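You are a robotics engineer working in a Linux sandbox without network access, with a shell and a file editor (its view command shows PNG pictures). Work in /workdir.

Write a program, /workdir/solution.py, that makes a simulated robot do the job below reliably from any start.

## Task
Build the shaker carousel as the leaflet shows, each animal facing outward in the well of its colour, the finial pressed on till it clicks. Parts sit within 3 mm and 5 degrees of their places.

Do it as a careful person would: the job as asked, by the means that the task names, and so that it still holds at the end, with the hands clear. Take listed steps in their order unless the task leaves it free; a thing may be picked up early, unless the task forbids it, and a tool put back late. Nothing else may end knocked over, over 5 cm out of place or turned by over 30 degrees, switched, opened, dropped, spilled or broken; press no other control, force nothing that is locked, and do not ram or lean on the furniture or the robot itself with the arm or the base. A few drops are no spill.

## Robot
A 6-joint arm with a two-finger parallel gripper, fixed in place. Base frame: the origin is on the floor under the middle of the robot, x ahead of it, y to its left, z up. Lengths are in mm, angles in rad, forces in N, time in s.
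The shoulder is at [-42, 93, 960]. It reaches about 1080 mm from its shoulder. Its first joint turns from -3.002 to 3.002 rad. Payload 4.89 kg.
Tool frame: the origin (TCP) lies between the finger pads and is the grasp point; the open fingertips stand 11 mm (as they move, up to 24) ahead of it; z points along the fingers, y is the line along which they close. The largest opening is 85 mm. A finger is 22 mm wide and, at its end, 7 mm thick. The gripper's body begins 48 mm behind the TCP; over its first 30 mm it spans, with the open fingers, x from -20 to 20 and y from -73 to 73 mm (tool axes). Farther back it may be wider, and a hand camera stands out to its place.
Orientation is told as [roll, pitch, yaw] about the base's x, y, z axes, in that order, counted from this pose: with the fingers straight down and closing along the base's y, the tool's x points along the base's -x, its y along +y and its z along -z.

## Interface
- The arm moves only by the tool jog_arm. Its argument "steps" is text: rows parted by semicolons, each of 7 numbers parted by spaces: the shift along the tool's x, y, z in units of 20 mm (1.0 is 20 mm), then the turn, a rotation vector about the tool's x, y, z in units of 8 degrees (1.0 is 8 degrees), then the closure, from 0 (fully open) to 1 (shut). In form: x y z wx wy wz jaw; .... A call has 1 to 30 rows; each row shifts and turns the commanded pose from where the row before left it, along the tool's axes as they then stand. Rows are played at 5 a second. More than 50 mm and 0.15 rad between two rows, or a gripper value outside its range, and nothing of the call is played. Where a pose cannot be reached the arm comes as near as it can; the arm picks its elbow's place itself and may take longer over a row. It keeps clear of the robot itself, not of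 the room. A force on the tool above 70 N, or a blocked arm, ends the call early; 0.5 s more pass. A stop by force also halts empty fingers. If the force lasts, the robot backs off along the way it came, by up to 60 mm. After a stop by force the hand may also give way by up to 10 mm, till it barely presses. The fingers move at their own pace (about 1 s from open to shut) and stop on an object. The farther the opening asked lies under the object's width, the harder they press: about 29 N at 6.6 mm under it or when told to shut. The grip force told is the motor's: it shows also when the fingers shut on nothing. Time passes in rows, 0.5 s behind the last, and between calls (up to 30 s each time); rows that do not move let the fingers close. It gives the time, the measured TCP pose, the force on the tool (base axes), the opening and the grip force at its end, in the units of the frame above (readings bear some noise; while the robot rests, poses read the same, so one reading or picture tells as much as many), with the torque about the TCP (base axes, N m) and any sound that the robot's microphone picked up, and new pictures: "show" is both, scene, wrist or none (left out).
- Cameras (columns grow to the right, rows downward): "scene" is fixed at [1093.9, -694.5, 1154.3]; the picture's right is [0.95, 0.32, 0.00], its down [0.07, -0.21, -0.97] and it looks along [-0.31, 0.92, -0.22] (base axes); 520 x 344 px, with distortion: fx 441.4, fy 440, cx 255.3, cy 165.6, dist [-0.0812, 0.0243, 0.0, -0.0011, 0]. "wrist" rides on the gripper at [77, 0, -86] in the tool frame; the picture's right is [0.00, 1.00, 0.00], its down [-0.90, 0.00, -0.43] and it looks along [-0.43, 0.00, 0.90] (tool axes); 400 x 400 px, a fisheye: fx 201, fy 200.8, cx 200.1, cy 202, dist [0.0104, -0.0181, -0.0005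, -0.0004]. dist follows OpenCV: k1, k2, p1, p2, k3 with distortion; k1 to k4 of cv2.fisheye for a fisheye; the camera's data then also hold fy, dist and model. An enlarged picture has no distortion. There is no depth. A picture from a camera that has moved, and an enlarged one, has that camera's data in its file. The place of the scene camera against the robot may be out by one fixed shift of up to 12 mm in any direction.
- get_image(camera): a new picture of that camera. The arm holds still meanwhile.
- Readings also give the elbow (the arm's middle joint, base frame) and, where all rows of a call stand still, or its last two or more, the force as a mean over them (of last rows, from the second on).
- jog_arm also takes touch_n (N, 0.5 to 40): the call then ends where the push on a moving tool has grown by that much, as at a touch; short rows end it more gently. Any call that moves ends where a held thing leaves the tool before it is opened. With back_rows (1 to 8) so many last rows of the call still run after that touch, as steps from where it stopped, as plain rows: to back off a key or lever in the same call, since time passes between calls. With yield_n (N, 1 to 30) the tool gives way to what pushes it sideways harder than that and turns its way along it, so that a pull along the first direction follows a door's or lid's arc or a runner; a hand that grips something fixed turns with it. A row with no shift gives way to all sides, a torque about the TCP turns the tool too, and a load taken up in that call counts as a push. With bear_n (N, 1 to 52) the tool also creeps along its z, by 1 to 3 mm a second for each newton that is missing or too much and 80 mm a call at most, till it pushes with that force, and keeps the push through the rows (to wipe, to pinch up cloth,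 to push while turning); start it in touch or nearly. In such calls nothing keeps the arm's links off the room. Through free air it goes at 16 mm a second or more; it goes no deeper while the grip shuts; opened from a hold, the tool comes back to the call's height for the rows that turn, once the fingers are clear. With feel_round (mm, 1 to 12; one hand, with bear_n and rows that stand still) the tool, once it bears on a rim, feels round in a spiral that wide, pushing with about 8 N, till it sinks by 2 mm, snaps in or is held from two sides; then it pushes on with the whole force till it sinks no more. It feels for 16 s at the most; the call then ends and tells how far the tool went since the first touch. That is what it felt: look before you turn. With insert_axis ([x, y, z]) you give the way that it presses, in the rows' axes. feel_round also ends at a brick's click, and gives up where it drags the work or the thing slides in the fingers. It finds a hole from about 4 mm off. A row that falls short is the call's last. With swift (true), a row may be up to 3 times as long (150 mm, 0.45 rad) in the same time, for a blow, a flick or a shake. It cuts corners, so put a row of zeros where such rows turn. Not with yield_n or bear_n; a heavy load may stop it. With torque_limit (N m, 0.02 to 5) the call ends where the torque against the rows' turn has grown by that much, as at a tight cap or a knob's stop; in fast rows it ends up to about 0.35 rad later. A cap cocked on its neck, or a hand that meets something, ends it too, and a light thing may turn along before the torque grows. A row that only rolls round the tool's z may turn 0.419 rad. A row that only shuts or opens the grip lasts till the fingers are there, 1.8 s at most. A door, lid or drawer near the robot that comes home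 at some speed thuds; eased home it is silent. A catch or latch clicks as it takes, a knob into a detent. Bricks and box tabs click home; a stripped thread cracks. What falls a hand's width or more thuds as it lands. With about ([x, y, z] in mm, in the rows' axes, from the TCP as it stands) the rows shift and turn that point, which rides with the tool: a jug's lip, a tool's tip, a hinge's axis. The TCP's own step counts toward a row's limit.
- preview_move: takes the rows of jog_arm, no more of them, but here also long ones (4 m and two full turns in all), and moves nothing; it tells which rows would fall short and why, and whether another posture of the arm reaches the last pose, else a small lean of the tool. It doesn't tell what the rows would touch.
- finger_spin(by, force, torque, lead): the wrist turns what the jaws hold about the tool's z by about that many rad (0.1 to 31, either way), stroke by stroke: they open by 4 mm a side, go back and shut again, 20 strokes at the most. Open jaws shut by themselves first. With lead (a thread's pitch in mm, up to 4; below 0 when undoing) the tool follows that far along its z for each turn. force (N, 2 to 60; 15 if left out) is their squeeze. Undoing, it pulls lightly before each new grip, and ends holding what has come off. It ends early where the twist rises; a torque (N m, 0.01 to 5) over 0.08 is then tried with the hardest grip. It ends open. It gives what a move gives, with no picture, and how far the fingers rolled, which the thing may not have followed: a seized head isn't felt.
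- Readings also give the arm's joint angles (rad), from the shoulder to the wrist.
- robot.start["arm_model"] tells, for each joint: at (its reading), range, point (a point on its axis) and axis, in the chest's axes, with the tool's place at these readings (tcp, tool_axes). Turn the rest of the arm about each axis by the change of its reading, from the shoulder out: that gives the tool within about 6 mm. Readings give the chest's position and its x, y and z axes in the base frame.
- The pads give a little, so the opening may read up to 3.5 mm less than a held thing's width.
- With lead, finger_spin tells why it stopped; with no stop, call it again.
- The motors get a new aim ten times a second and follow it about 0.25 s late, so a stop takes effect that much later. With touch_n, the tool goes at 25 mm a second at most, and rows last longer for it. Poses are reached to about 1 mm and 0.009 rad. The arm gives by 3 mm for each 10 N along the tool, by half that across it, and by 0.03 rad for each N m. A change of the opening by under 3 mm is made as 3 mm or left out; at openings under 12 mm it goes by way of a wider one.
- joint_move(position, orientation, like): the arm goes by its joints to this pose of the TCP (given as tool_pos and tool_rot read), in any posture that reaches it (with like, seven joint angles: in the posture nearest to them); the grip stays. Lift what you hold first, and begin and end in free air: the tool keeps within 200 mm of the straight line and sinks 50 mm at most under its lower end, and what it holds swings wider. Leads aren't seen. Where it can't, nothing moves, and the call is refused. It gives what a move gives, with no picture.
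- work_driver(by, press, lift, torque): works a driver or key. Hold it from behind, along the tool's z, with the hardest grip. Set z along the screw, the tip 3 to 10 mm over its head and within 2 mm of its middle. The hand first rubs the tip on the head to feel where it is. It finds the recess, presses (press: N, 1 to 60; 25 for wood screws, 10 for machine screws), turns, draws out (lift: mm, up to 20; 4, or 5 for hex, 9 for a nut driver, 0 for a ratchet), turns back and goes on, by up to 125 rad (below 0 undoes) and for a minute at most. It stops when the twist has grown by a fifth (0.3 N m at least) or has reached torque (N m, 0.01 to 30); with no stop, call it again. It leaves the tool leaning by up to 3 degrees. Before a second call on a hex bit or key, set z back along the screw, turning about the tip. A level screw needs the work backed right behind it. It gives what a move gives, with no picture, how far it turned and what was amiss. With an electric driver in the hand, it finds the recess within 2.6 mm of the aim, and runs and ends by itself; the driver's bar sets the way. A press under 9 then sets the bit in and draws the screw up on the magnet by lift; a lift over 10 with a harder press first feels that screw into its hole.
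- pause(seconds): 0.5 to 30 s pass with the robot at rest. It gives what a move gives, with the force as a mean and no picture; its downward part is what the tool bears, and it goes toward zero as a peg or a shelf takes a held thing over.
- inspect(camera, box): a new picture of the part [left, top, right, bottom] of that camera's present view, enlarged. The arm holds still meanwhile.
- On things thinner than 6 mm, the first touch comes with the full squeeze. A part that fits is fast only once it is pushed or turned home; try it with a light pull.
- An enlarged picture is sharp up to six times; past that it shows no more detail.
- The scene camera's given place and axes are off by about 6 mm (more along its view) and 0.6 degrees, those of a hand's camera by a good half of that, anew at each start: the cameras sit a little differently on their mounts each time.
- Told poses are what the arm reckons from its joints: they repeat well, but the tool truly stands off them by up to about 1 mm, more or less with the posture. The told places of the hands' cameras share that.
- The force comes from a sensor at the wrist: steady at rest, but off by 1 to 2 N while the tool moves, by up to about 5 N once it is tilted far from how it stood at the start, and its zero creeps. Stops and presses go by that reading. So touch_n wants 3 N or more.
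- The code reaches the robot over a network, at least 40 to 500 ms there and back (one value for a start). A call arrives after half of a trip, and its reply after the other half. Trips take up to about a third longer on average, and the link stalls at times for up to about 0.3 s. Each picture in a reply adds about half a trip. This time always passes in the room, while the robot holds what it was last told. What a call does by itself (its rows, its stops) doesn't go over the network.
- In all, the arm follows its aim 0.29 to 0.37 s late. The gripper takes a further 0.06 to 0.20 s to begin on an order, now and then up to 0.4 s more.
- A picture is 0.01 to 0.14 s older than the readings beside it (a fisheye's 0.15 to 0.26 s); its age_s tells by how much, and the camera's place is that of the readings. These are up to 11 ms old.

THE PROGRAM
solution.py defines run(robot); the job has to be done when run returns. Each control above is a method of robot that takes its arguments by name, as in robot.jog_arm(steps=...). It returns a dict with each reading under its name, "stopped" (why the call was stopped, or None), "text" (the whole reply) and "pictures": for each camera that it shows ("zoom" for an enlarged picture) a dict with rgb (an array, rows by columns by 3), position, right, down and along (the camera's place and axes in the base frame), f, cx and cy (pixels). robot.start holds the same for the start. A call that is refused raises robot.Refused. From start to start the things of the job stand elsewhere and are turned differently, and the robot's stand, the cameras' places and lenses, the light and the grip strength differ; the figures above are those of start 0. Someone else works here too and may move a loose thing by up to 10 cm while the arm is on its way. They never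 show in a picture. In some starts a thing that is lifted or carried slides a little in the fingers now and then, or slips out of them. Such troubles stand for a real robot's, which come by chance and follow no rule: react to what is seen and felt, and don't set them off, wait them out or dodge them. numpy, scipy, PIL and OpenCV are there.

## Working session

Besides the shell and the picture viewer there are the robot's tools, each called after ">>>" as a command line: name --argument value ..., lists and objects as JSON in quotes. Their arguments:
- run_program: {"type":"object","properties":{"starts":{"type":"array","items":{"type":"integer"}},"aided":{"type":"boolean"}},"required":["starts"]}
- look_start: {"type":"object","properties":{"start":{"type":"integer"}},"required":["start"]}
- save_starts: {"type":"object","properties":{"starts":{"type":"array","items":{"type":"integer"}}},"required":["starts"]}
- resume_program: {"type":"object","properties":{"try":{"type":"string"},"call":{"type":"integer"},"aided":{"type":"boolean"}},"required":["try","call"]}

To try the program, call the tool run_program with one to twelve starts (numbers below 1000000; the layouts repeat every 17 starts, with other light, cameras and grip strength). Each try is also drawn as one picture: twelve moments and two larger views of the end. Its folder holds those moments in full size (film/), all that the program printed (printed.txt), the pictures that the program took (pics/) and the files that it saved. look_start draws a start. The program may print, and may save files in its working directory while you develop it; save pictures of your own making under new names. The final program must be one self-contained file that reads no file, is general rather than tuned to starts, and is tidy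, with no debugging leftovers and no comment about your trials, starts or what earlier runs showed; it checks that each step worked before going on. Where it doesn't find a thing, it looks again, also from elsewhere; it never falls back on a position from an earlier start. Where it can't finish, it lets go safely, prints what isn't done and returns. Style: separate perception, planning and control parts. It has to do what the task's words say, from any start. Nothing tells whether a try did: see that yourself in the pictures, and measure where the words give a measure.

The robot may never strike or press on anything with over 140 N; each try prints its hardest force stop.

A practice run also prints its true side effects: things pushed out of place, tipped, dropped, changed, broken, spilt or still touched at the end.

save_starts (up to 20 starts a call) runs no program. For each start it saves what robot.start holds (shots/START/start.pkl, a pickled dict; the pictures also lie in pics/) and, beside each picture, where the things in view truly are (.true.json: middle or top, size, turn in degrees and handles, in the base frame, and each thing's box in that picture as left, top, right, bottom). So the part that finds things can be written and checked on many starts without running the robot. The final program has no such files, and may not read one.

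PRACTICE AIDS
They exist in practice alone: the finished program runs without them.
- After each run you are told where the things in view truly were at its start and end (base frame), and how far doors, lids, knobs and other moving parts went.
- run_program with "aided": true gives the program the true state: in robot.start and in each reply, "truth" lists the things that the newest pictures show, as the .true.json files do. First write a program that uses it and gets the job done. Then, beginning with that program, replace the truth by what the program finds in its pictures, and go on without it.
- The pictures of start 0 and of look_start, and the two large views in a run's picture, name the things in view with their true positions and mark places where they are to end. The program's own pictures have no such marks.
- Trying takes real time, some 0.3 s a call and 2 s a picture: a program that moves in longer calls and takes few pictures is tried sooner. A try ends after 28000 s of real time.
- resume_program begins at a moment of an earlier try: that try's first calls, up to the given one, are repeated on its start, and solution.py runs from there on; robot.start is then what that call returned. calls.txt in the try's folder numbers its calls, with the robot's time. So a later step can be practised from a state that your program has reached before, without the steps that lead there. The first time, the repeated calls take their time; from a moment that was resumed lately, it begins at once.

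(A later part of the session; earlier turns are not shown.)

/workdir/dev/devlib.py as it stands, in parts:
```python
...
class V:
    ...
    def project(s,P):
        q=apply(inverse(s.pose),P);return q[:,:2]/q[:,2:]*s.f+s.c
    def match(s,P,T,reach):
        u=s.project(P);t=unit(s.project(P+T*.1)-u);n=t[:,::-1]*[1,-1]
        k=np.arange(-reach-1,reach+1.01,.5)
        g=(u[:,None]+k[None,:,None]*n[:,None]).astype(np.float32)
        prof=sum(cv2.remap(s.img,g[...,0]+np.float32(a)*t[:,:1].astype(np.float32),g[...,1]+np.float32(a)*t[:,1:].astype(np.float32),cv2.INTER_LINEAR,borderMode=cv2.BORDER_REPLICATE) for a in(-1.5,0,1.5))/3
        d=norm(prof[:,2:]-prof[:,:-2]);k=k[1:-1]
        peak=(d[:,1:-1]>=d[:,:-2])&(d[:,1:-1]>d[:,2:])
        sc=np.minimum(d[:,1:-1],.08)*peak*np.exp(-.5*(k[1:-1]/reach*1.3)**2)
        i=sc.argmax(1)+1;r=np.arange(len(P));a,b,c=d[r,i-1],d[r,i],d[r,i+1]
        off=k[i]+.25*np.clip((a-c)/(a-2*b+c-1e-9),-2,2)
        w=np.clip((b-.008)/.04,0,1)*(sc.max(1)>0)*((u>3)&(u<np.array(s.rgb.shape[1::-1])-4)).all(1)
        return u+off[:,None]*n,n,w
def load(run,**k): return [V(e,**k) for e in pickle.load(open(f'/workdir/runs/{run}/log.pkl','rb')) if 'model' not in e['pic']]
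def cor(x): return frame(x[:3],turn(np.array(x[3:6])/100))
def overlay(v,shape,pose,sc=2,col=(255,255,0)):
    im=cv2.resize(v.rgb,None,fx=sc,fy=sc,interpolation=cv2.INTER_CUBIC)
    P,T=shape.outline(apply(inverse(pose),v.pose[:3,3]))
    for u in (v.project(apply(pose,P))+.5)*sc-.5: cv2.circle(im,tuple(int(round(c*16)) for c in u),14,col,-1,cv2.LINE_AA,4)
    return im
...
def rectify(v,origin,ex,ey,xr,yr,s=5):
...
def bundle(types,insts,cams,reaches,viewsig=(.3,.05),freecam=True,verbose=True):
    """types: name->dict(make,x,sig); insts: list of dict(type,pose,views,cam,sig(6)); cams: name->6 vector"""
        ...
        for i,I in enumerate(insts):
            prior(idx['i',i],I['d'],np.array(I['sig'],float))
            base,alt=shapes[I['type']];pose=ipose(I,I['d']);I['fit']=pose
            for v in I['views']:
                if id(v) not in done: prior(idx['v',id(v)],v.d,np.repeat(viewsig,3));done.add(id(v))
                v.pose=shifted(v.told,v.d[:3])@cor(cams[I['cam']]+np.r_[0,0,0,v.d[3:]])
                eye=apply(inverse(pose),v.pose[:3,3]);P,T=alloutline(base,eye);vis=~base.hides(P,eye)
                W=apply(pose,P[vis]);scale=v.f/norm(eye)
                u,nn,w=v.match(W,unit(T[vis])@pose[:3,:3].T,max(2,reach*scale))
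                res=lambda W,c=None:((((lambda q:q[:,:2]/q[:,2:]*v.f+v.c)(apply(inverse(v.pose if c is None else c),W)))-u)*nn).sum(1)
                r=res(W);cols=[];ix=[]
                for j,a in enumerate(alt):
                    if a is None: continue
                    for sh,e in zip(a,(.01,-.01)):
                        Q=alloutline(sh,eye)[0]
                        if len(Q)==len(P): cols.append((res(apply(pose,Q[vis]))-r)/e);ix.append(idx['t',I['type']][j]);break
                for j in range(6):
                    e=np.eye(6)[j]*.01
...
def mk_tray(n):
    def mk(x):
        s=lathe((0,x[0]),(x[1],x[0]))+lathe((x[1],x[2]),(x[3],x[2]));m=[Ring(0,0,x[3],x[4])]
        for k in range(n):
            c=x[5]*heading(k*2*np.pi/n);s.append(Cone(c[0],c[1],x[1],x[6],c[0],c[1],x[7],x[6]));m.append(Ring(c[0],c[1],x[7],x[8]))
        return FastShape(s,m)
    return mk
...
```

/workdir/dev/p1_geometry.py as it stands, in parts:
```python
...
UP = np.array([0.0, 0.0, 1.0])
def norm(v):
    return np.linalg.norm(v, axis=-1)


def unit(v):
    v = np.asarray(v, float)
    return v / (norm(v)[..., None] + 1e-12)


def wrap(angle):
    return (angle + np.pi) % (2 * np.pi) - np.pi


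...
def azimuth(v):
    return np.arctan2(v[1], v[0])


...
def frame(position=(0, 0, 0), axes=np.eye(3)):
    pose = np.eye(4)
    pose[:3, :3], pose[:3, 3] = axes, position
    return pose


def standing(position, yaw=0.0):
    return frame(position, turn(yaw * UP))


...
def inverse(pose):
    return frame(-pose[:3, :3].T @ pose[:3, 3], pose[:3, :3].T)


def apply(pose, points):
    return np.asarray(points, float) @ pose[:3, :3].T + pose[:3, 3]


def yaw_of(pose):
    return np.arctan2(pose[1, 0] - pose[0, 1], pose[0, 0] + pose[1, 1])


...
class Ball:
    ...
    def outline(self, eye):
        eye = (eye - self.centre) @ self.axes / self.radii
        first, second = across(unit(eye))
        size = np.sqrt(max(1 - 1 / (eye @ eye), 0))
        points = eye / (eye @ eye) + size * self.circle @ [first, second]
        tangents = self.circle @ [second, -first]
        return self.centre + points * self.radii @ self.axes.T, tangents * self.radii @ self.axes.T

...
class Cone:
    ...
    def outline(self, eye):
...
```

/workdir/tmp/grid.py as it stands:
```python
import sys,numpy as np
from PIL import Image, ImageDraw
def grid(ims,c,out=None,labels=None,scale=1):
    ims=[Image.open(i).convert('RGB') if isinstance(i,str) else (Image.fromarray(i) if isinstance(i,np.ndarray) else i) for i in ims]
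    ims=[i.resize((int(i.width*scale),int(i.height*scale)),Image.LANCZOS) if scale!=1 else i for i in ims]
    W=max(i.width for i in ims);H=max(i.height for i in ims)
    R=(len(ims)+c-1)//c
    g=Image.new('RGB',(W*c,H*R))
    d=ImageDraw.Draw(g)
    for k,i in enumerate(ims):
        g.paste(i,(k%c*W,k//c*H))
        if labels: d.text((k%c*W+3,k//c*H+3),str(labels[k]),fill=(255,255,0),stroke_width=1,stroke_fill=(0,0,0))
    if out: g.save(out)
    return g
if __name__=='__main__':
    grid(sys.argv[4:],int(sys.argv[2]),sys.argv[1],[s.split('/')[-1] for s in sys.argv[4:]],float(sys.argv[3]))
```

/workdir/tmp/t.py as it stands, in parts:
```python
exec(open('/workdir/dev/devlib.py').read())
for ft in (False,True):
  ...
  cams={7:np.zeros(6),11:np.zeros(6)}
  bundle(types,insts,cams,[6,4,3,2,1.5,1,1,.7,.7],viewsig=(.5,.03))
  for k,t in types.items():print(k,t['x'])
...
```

View /workdir/tmp/a.png

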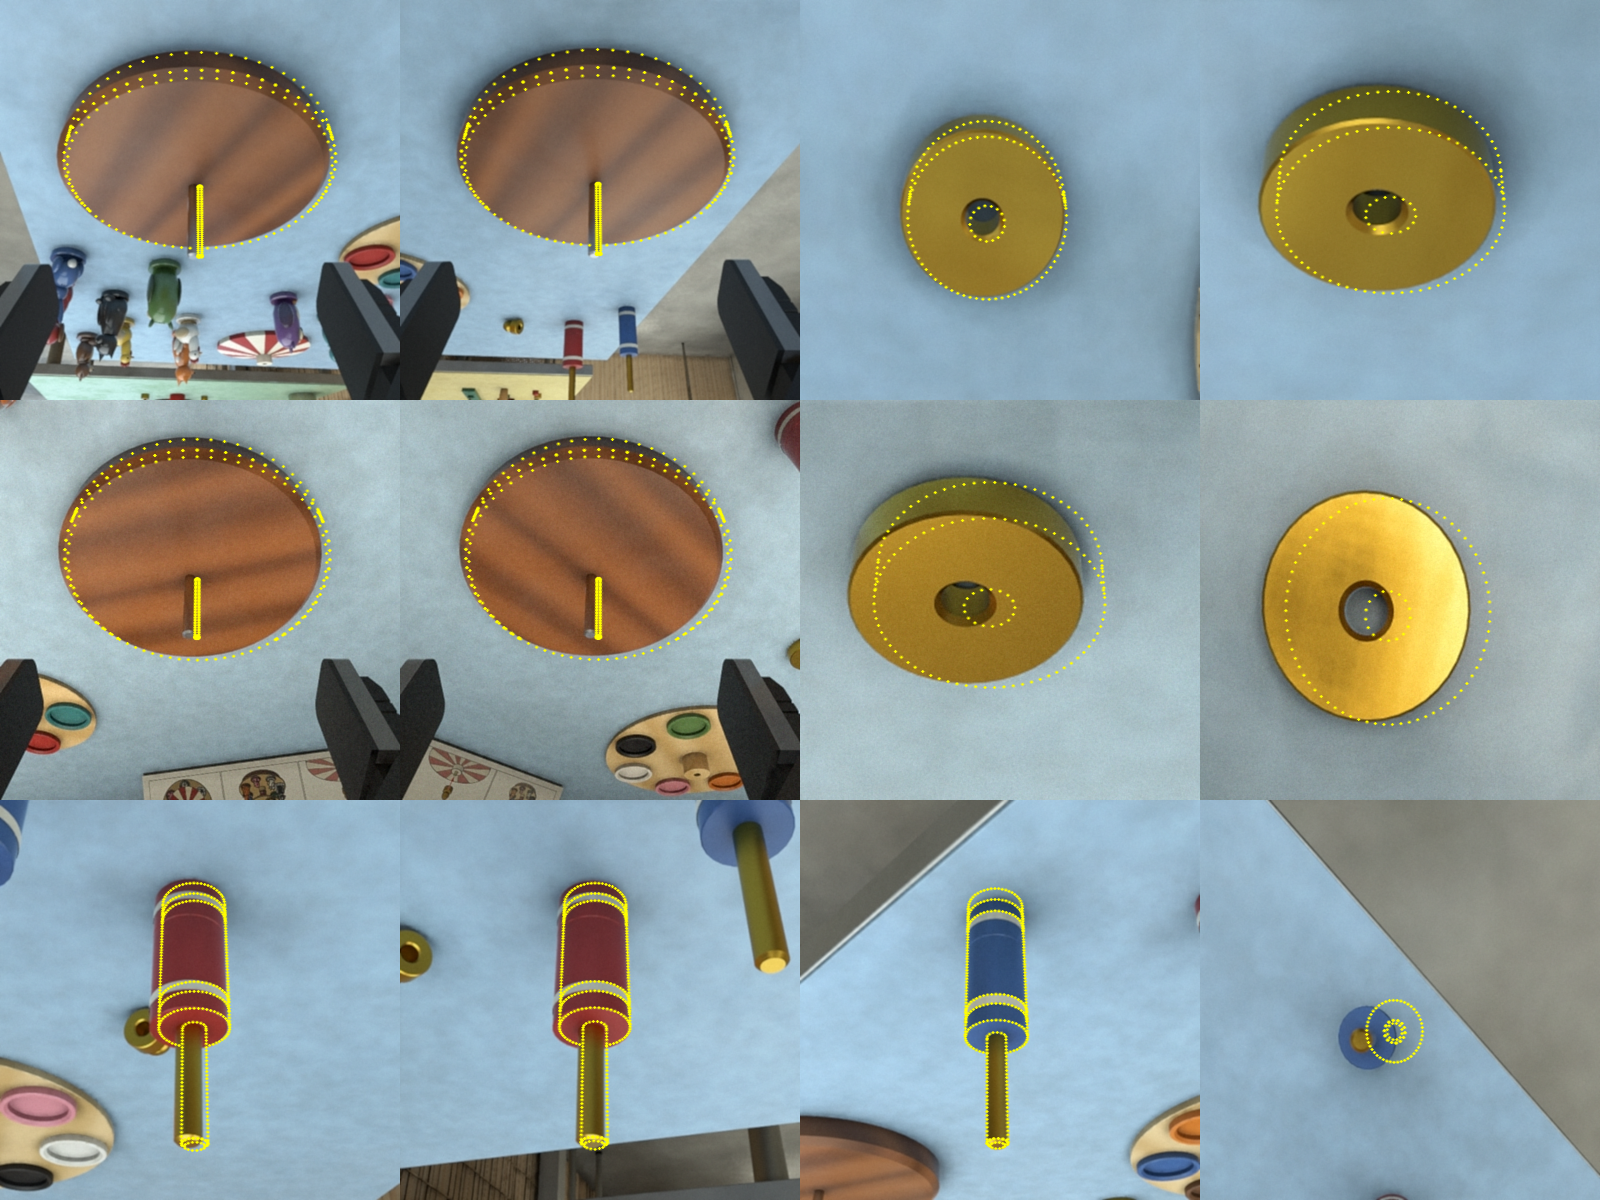

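```bash
cd /workdir; python3 - <<'E'
s=open('dev/devlib.py').read()
s=s.replace("""    def match(s,P,T,reach):
        u=s.project(P);t=unit(s.project(P+T*.1)-u);n=t[:,::-1]*[1,-1]
""","""    def maps(s):
        gx,gy=cv2.Sobel(s.img,-1,1,0)/8,cv2.Sobel(s.img,-1,0,1)/8
        E=np.array([norm(gx*np.float32(np.cos(a))+gy*np.float32(np.sin(a))) for a in np.arange(8)*np.pi/8])
        E=(E-np.roll(E,4,0))/(E.max(0)+.02)
        return np.array([cv2.GaussianBlur(e,(0,0),1.5) for e in E])
    def search(s,P,T,reach):
        u=s.project(P);t=unit(s.project(P+T*.1)-u);k=np.round(np.arctan2(-t[:,0],t[:,1])/np.pi*8).astype(int)%8
        r=int(reach);E=np.pad(s.maps(),((0,0),(r,r),(r,r)));sc=np.zeros((2*r+1,2*r+1))
        for (x,y),j in zip(np.round(u).astype(int),k):
            if 0<=x<s.rgb.shape[1] and 0<=y<s.rgb.shape[0]: sc+=E[j,y:y+2*r+1,x:x+2*r+1]
        y,x=np.unravel_index(sc.argmax(),sc.shape);return np.array([x-r,y-r])
    def match(s,P,T,reach,shift=0):
        u=s.project(P);t=unit(s.project(P+T*.1)-u);n=t[:,::-1]*[1,-1];u=u+shift
""")
s=s.replace("""                u,nn,w=v.match(W,unit(T[vis])@pose[:3,:3].T,max(2,reach*scale))
""","""                TT=unit(T[vis])@pose[:3,:3].T
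                if reach>3: u,nn,w=v.match(W,TT,max(2,1.5*scale),v.search(W,TT,reach*scale))
                else: u,nn,w=v.match(W,TT,max(2,reach*scale))
""")
open('dev/devlib.py','w').write(s)
E
sed -i 's/\[6,4,3,2,1.5,1,1,.7,.7\]/[12,10,6,4,2,1.5,1,1,.7,.7,.5,.5]/' tmp/t.py; python3 tmp/t.py | grep -v '^[0-9][0-9]* \|^[01].[57]'
```

```text
foot [95.   14.91 15.35 94.82  3.83 76.24]
bearing [20.92  9.04  4.52]
thick [ 14.84  65.48   4.8  111.89   6.74  11.35  53.29  57.81]
thin [ 12.35  66.76   3.78 112.07   3.2   10.1   54.54  58.99]
{7: array([ 4.02,  1.51, -0.2 , -0.22,  0.23,  0.76]), 11: array([ 6.07,  1.93, -4.36, -0.32, -0.01,  0.18])}
foot [600.78 101.69 740.4 ] [0.26 0.16 0.29 0.   0.   0.  ]
bearing [854.01 204.45 740.54] [0.34 0.11 0.37 0.   0.   0.  ]
foot [478.33 611.29 739.48] [0.13 0.24 0.27 0.   0.   0.  ]
bearing [283.66 730.94 740.64] [0.06 0.13 0.24 0.   0.   0.  ]
thick [567.71 489.8  740.56] [0.15 0.08 0.2  0.   0.   0.01]
thin [500.27 411.46 737.76] [0.19 0.19 0.25 0.   0.   0.  ]
foot [95.   14.78 20.04 90.15  3.83 76.18]
bearing [20.96  8.96  4.54]
thick [ 14.85  65.33   4.82 111.72   6.72  11.31  53.12  57.62]
thin [ 12.36  66.84   3.78 112.1    3.48  10.34  54.61  59.05]
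{7: array([ 4.12,  0.39, -0.15, -0.66,  0.19,  0.79]), 11: array([ 5.81,  1.32, -4.28, -0.56,  0.15,  0.01])}
foot [600.52 100.93 740.51] [0.21 0.15 0.29 0.   0.   0.  ]
bearing [853.57 203.77 741.02] [0.23 0.24 0.35 0.   0.   0.  ]
foot [479.12 611.03 739.67] [0.11 0.22 0.21 0.   0.   0.  ]
bearing [284.58 730.68 740.61] [0.09 0.15 0.19 0.   0.   0.  ]
thick [567.5  489.06 740.71] [0.13 0.16 0.2  0.   0.   0.01]
thin [499.99 410.53 737.78] [0.25 0.17 0.18 0.   0.   0.  ]
```

View /workdir/tmp/a.png

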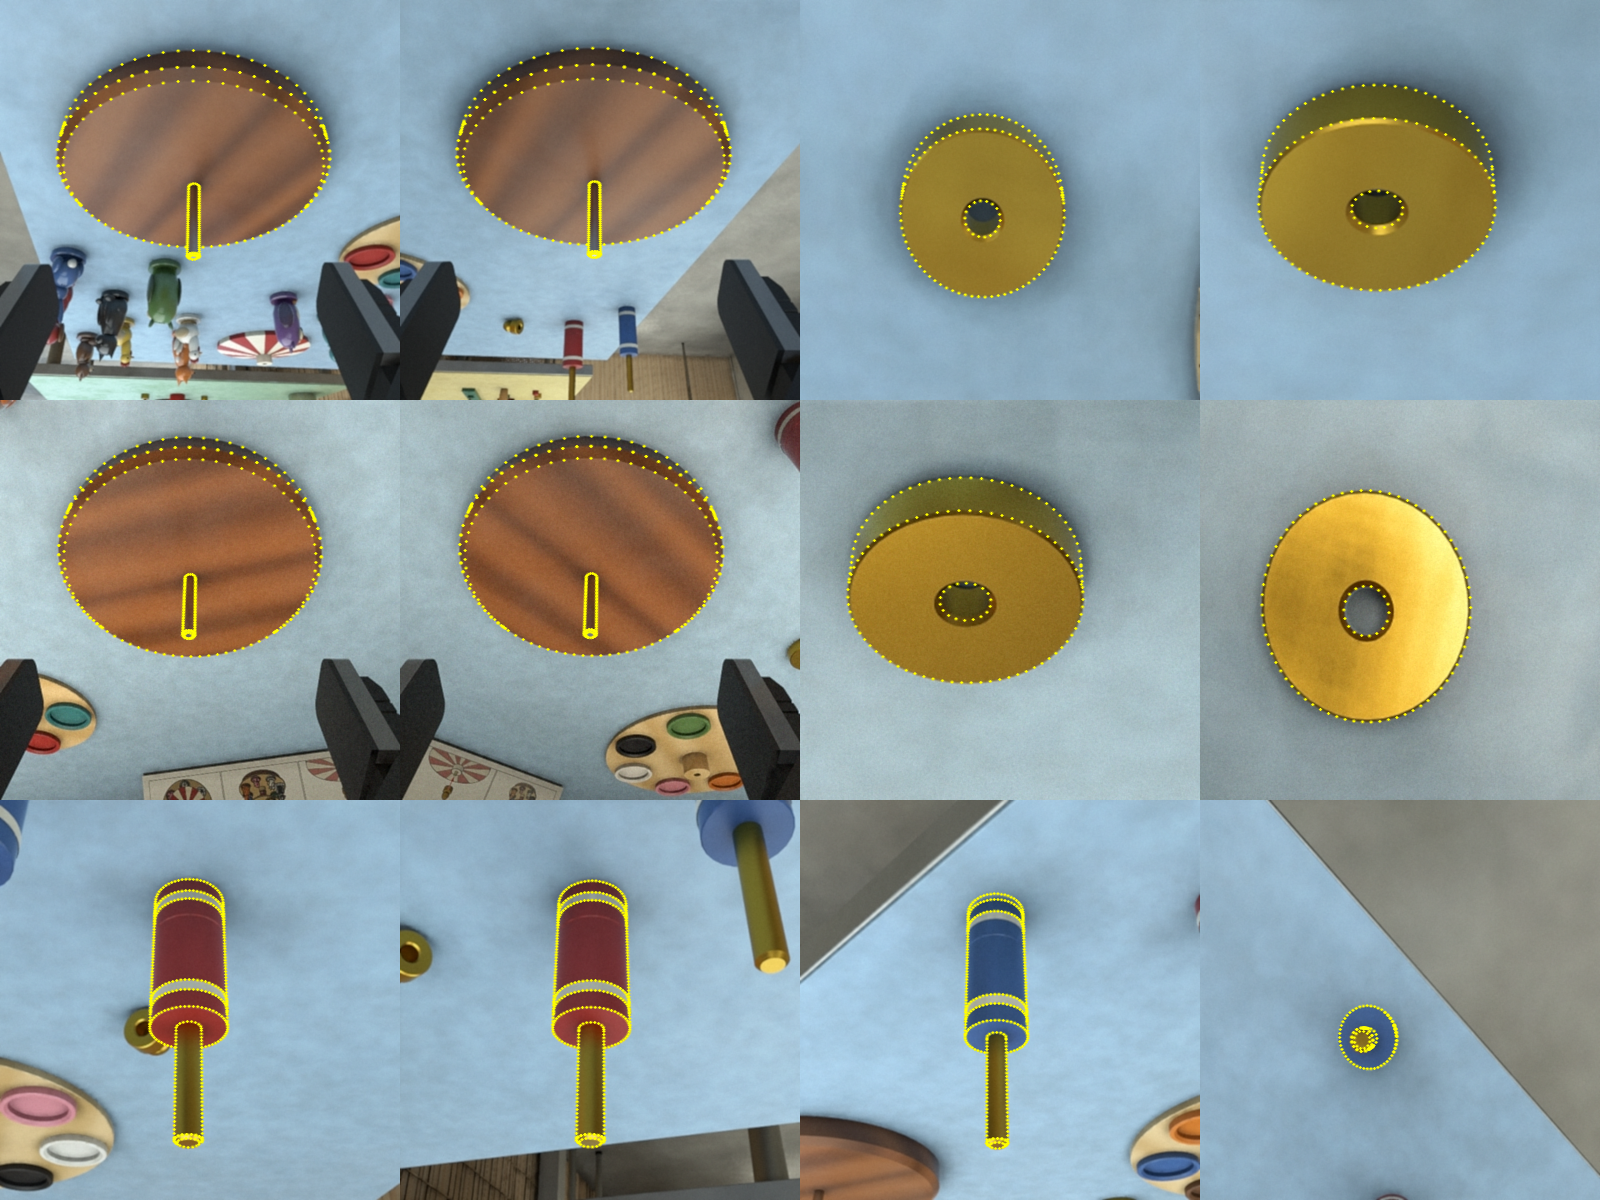

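```bash
cd /workdir; cat > tmp/t.py <<'E'
exec(open('/workdir/dev/devlib.py').read())
ft=True
Vs=load('005_start7',fromtool=ft)+load('004_start7',fromtool=ft)+load('006_start7',fromtool=ft);V11=load('006_start11',fromtool=ft)
types=dict(foot=dict(make=mk_foot,x=[95,15,20,90,4,76],sig=[.01,2,2,2,1,.3]),bearing=dict(make=mk_bearing,x=[21,9.5,4.5],sig=1),
   thick=dict(make=mk_col,x=[15,66,5,112,7,12,54,58],sig=2),thin=dict(make=mk_col,x=[12.5,66,4,112,7,12,54,58],sig=2),
   large=dict(make=mk_tray(7),x=[113,5,16,28,4.3,88,24,10,20],sig=2),small=dict(make=mk_tray(4),x=[80,5,16,28,5.3,55,24,10,20],sig=2),
   canopy=dict(make=mk_canopy,x=[85,5,20,14,34,4.3],sig=3))
S=[9,9,.05,.001,.001,.001];SY=S[:5]+[30]
g=lambda L,*t:[v for v in L if v.tag in t]
insts=[dict(type='foot',pose=frame([601,101,740]),views=g(Vs,'foot','carousel foot'),cam=7,sig=S),dict(type='bearing',pose=frame([854,204,740]),views=g(Vs,'bearing','brass bearing'),cam=7,sig=S),
   dict(type='foot',pose=frame([479,612,740]),views=g(V11,'foot'),cam=11,sig=S),dict(type='bearing',pose=frame([284,731,740]),views=g(V11,'bearing'),cam=11,sig=S),
   dict(type='thick',pose=frame([568,489,740]),views=g(Vs,'thick'),cam=7,sig=S),dict(type='thin',pose=frame([500,411,740]),views=g(Vs,'thin'),cam=7,sig=S)]
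cams={7:np.array([4.12,.39,-.15,-.66,.19,.79]),11:np.array([5.81,1.32,-4.28,-.56,.15,.01])}
for t,c,tags,per in(('large',[831,377,740],('large','large tray'),360/7),('small',[853,14,740],('small','small tray'),90),('canopy',[806,-364,740],('canopy',),22.5)):
    vs=g(Vs,*tags);sh=types[t]['make'](np.array(types[t]['x'],float));best=[]
    v=vs[1];v.pose=v.told@cor(cams[7])
    for y in np.arange(0,per,1.5):
        p=standing(c,np.radians(y));P,T=sh.outline(apply(inverse(p),v.pose[:3,3]));P=apply(p,P);T=T@p[:3,:3].T
        s=v.search(P,T,30);u,n,w=v.match(P,T,2,s);best.append((w.mean(),y))
    print(t,max(best));insts.append(dict(type=t,pose=standing(c,np.radians(max(best)[1])),views=vs,cam=7,sig=SY))
bundle(types,insts,cams,[16,6,4,2,2,2,1.5,1.5,1,1,.7,.7,.5,.5],viewsig=(.3,.03))
for k,t in types.items():print(k,t['x'])
print(cams)
for I in insts:print(I['type'],I['fit'][:3,3],np.degrees(yaw_of(I['fit'])),np.std([v.d for v in I['views']],0))
pickle.dump(cams,open('/workdir/tmp/cams.pkl','wb'))
grid([overlay(I['views'][k],types[I['type']]['make'](types[I['type']]['x']),I['fit'],1.5) for I in insts[-3:] for k in (1,2)],3,'/workdir/tmp/a.png')
E
python3 tmp/t.py | tail -20
cat > tmp/an.py <<'E'
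exec(open('/workdir/dev/devlib.py').read())
cams=pickle.load(open('/workdir/tmp/cams.pkl','rb'))
def animals(runs=(('006_start7',7),('006_start11',11))):
    out={}
    for run,c in runs:
        Vs=load(run,fromtool=True)
        for name in set(v.tag for v in Vs if 'shaker' in v.tag):
            vs=[v for v in Vs if v.tag==name]
            for v in vs:v.pose=v.told@cor(cams[c])
            T=[t for t in vs[0].e['truth'] if t['name']==name]
            t=min(T,key=lambda t:norm(vs[0].project(np.array([t['centre']]))[0]-200))
            out.setdefault(name.split()[0],[]).append(dict(type=name.split()[0],pose=standing([*t['centre'][:2],740],np.radians(t['yaw']-90)),views=vs,cam=c,sig=[.4,.4,.05,.001,.001,.5]))
    return out
if __name__=='__main__':
    A=animals();ims=[];lab=[]
    for name in sys.argv[1:]:
        L=[(v,I['pose'],apply(inverse(I['pose']),v.pose[:3,3])) for I in A[name] for v in I['views']]
        for az in(-90,90,0,180):
            v,p,e=min([l for l in L if norm(l[2][:2])>80],key=lambda l:abs(wrap(azimuth(l[2])-np.radians(az))))
            d=p[:3,:3]@unit(-e*[1,1,0]);ims.append(rectify(v,p[:3,3],np.cross(d,UP),UP,(-28,28),(-14,84),6));lab.append(f'{name} az {np.degrees(azimuth(e)):.0f}')
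        v,p,e=min(L,key=lambda l:norm(l[2][:2]))
        ims.append(rectify(v,p[:3,3]+UP*45,p[:3,0],p[:3,1],(-28,28),(-30,30),6));lab.append(f'top z45 {e}')
    grid(ims,5,'/workdir/tmp/b.png',lab)
E
python3 tmp/an.py hen pig
```

```text
0.7 {'foot': 0.74, 'bearing': 0.83, 'thick': 0.78, 'thin': 0.78, 'large': 0.22, 'small': 0.41, 'canopy': 0.67}
0.5 {'foot': 0.74, 'bearing': 0.84, 'thick': 0.79, 'thin': 0.78, 'large': 0.22, 'small': 0.41, 'canopy': 0.66}
0.5 {'foot': 0.74, 'bearing': 0.83, 'thick': 0.78, 'thin': 0.77, 'large': 0.22, 'small': 0.41, 'canopy': 0.67}
foot [95.   14.65 19.96 90.15  3.85 76.04]
bearing [20.96  9.37  4.52]
thick [ 14.85  65.28   4.82 111.64   6.75  11.32  53.07  57.57]
thin [ 12.36  63.49   3.77 108.74   6.96  11.47  51.22  55.65]
large [113.22   4.75  15.7   27.16   3.62  87.37  23.56   7.5   20.5 ]
small [79.88  6.15 15.93 27.81  4.89 53.47 24.43 10.47 19.42]
canopy [84.23  7.66 21.36 14.21 34.66  3.78]
{7: array([ 3.37, -0.52,  0.32, -0.81,  0.5 ,  0.62]), 11: array([ 5.73,  1.17, -4.36, -0.6 ,  0.19,  0.01])}
foot [600.48 100.92 740.  ] 2.435804622030317e-10 [0.17 0.12 0.21 0.01 0.   0.  ]
bearing [853.46 203.62 739.99] 3.18012116233031e-10 [0.16 0.13 0.22 0.01 0.   0.  ]
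foot [479.11 610.99 739.98] 6.355961669209917e-10 [0.06 0.16 0.16 0.   0.   0.  ]
bearing [284.62 730.59 740.02] -3.178251951255659e-10 [0.13 0.1  0.11 0.   0.   0.  ]
thick [567.5  489.02 740.01] 7.291761096131822e-13 [0.13 0.24 0.19 0.01 0.01 0.01]
thin [500.19 410.42 740.02] 5.929156580951553e-13 [0.21 0.16 0.13 0.   0.01 0.  ]
large [830.43 377.28 740.  ] 36.012196429331645 [0.16 0.08 0.17 0.01 0.   0.  ]
small [852.85  14.37 739.99] 13.482922207339158 [0.17 0.07 0.2  0.   0.   0.  ]
canopy [ 811.79 -365.34  740.01] 16.504790077665334 [0.09 0.08 0.22 0.01 0.   0.  ]
```

View /workdir/tmp/a.png

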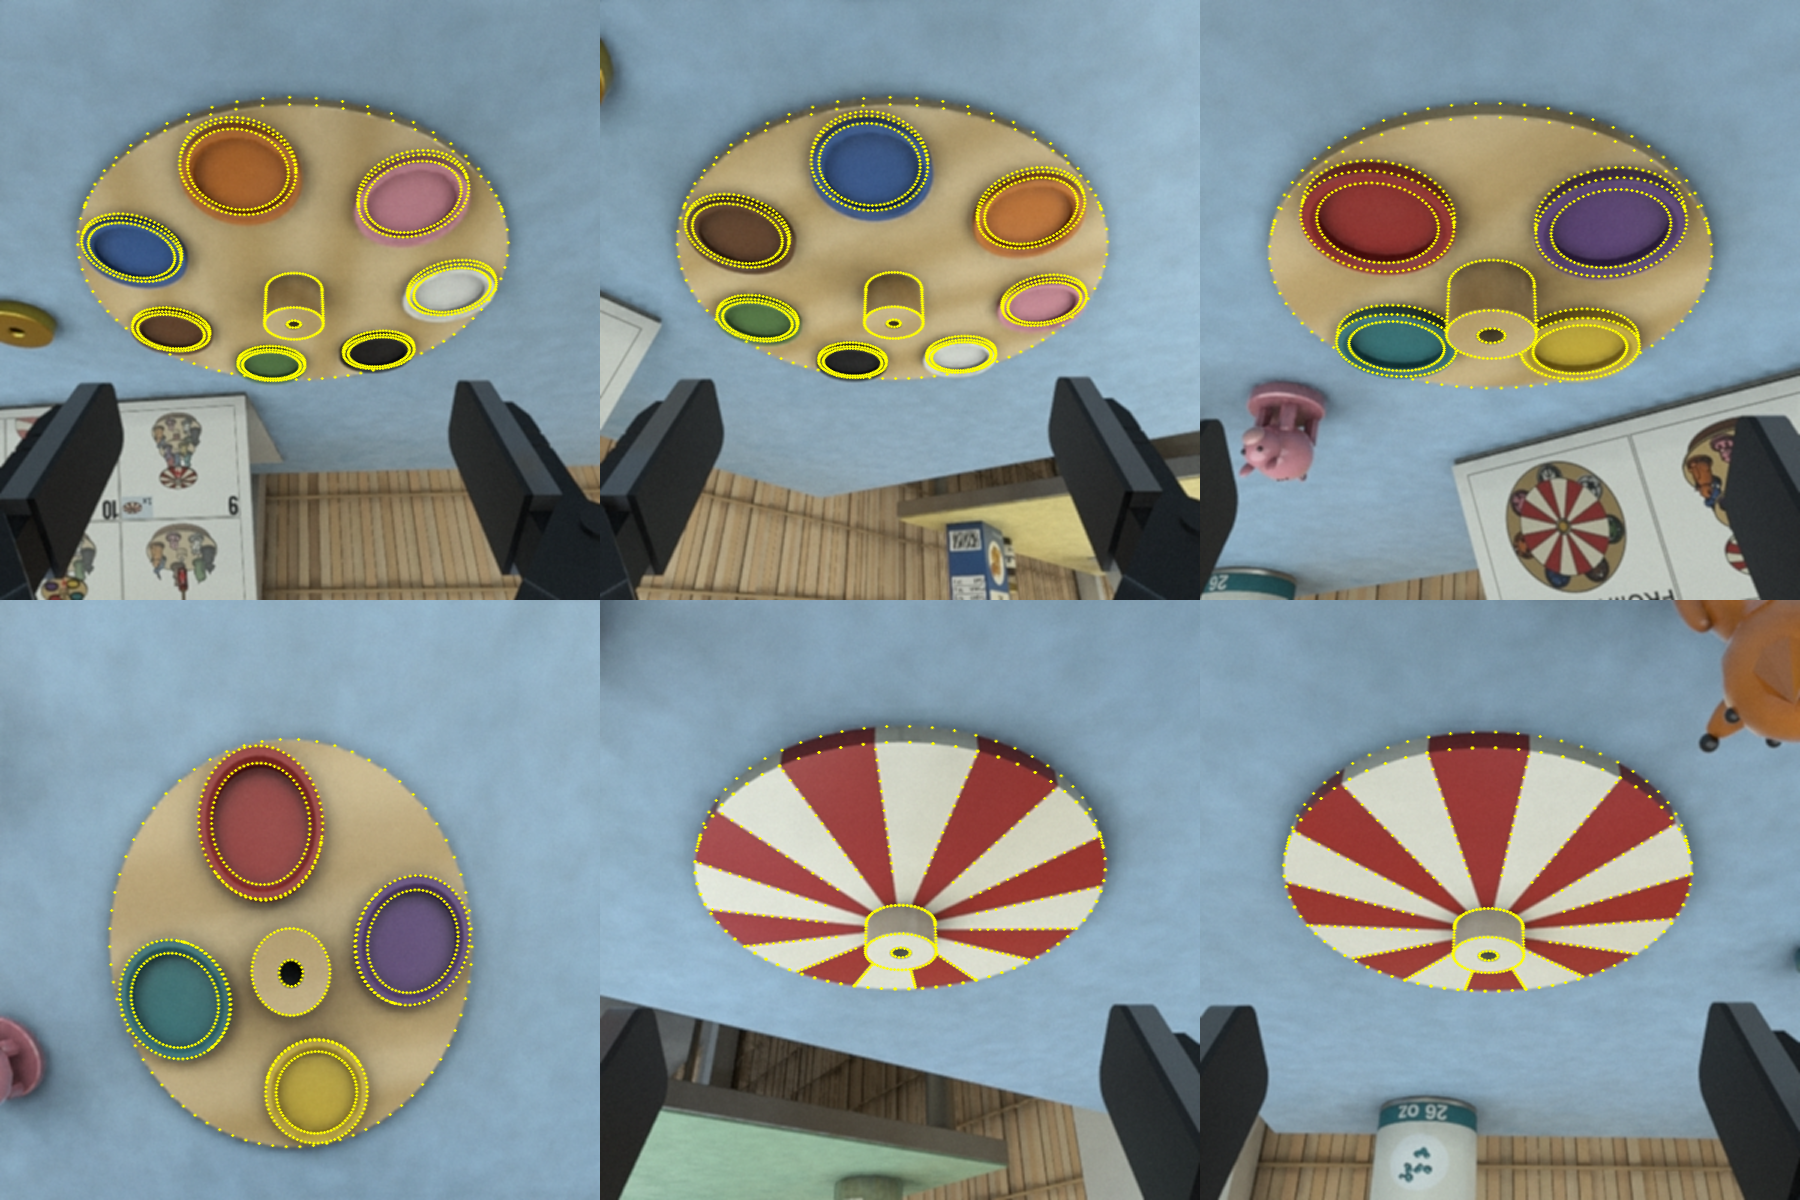

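View /workdir/tmp/b.png

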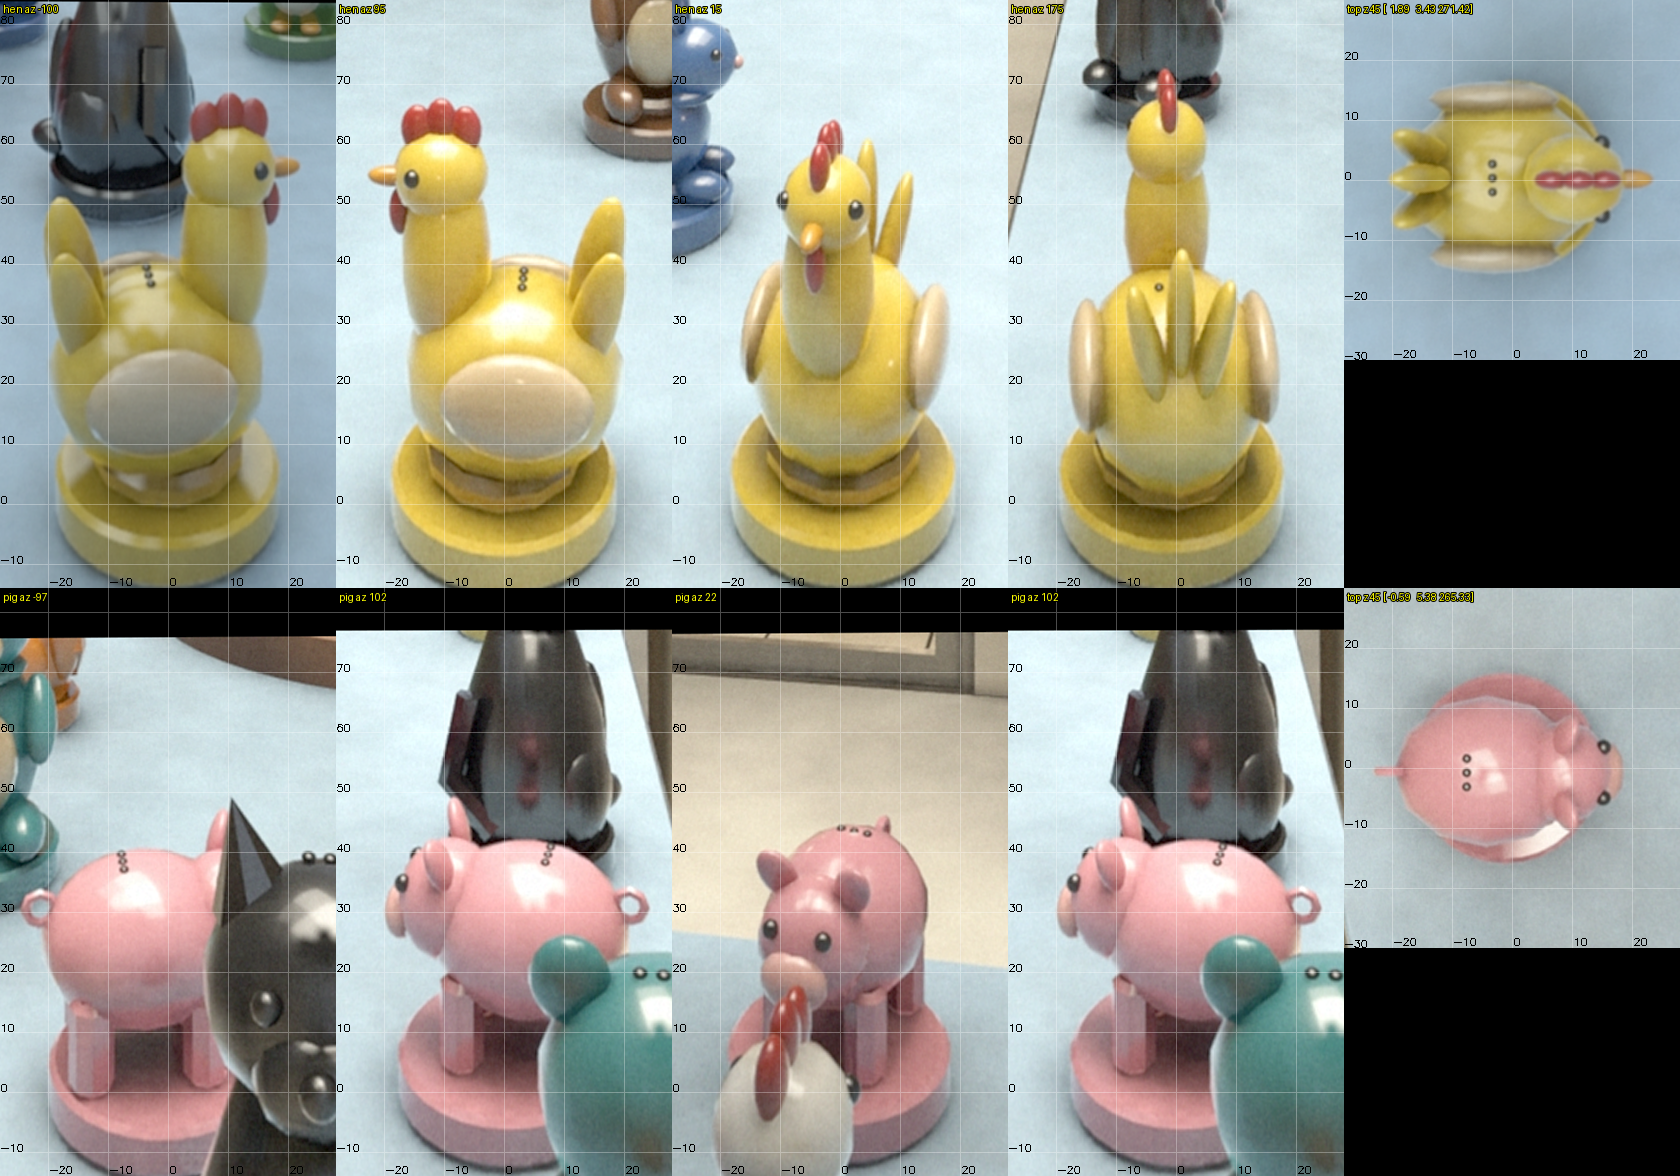

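```bash
cd /workdir; python3 tmp/an.py fox cat dog; cp tmp/b.png tmp/a.png; python3 tmp/an.py rabbit bear owl
```

```text
(no output)
```

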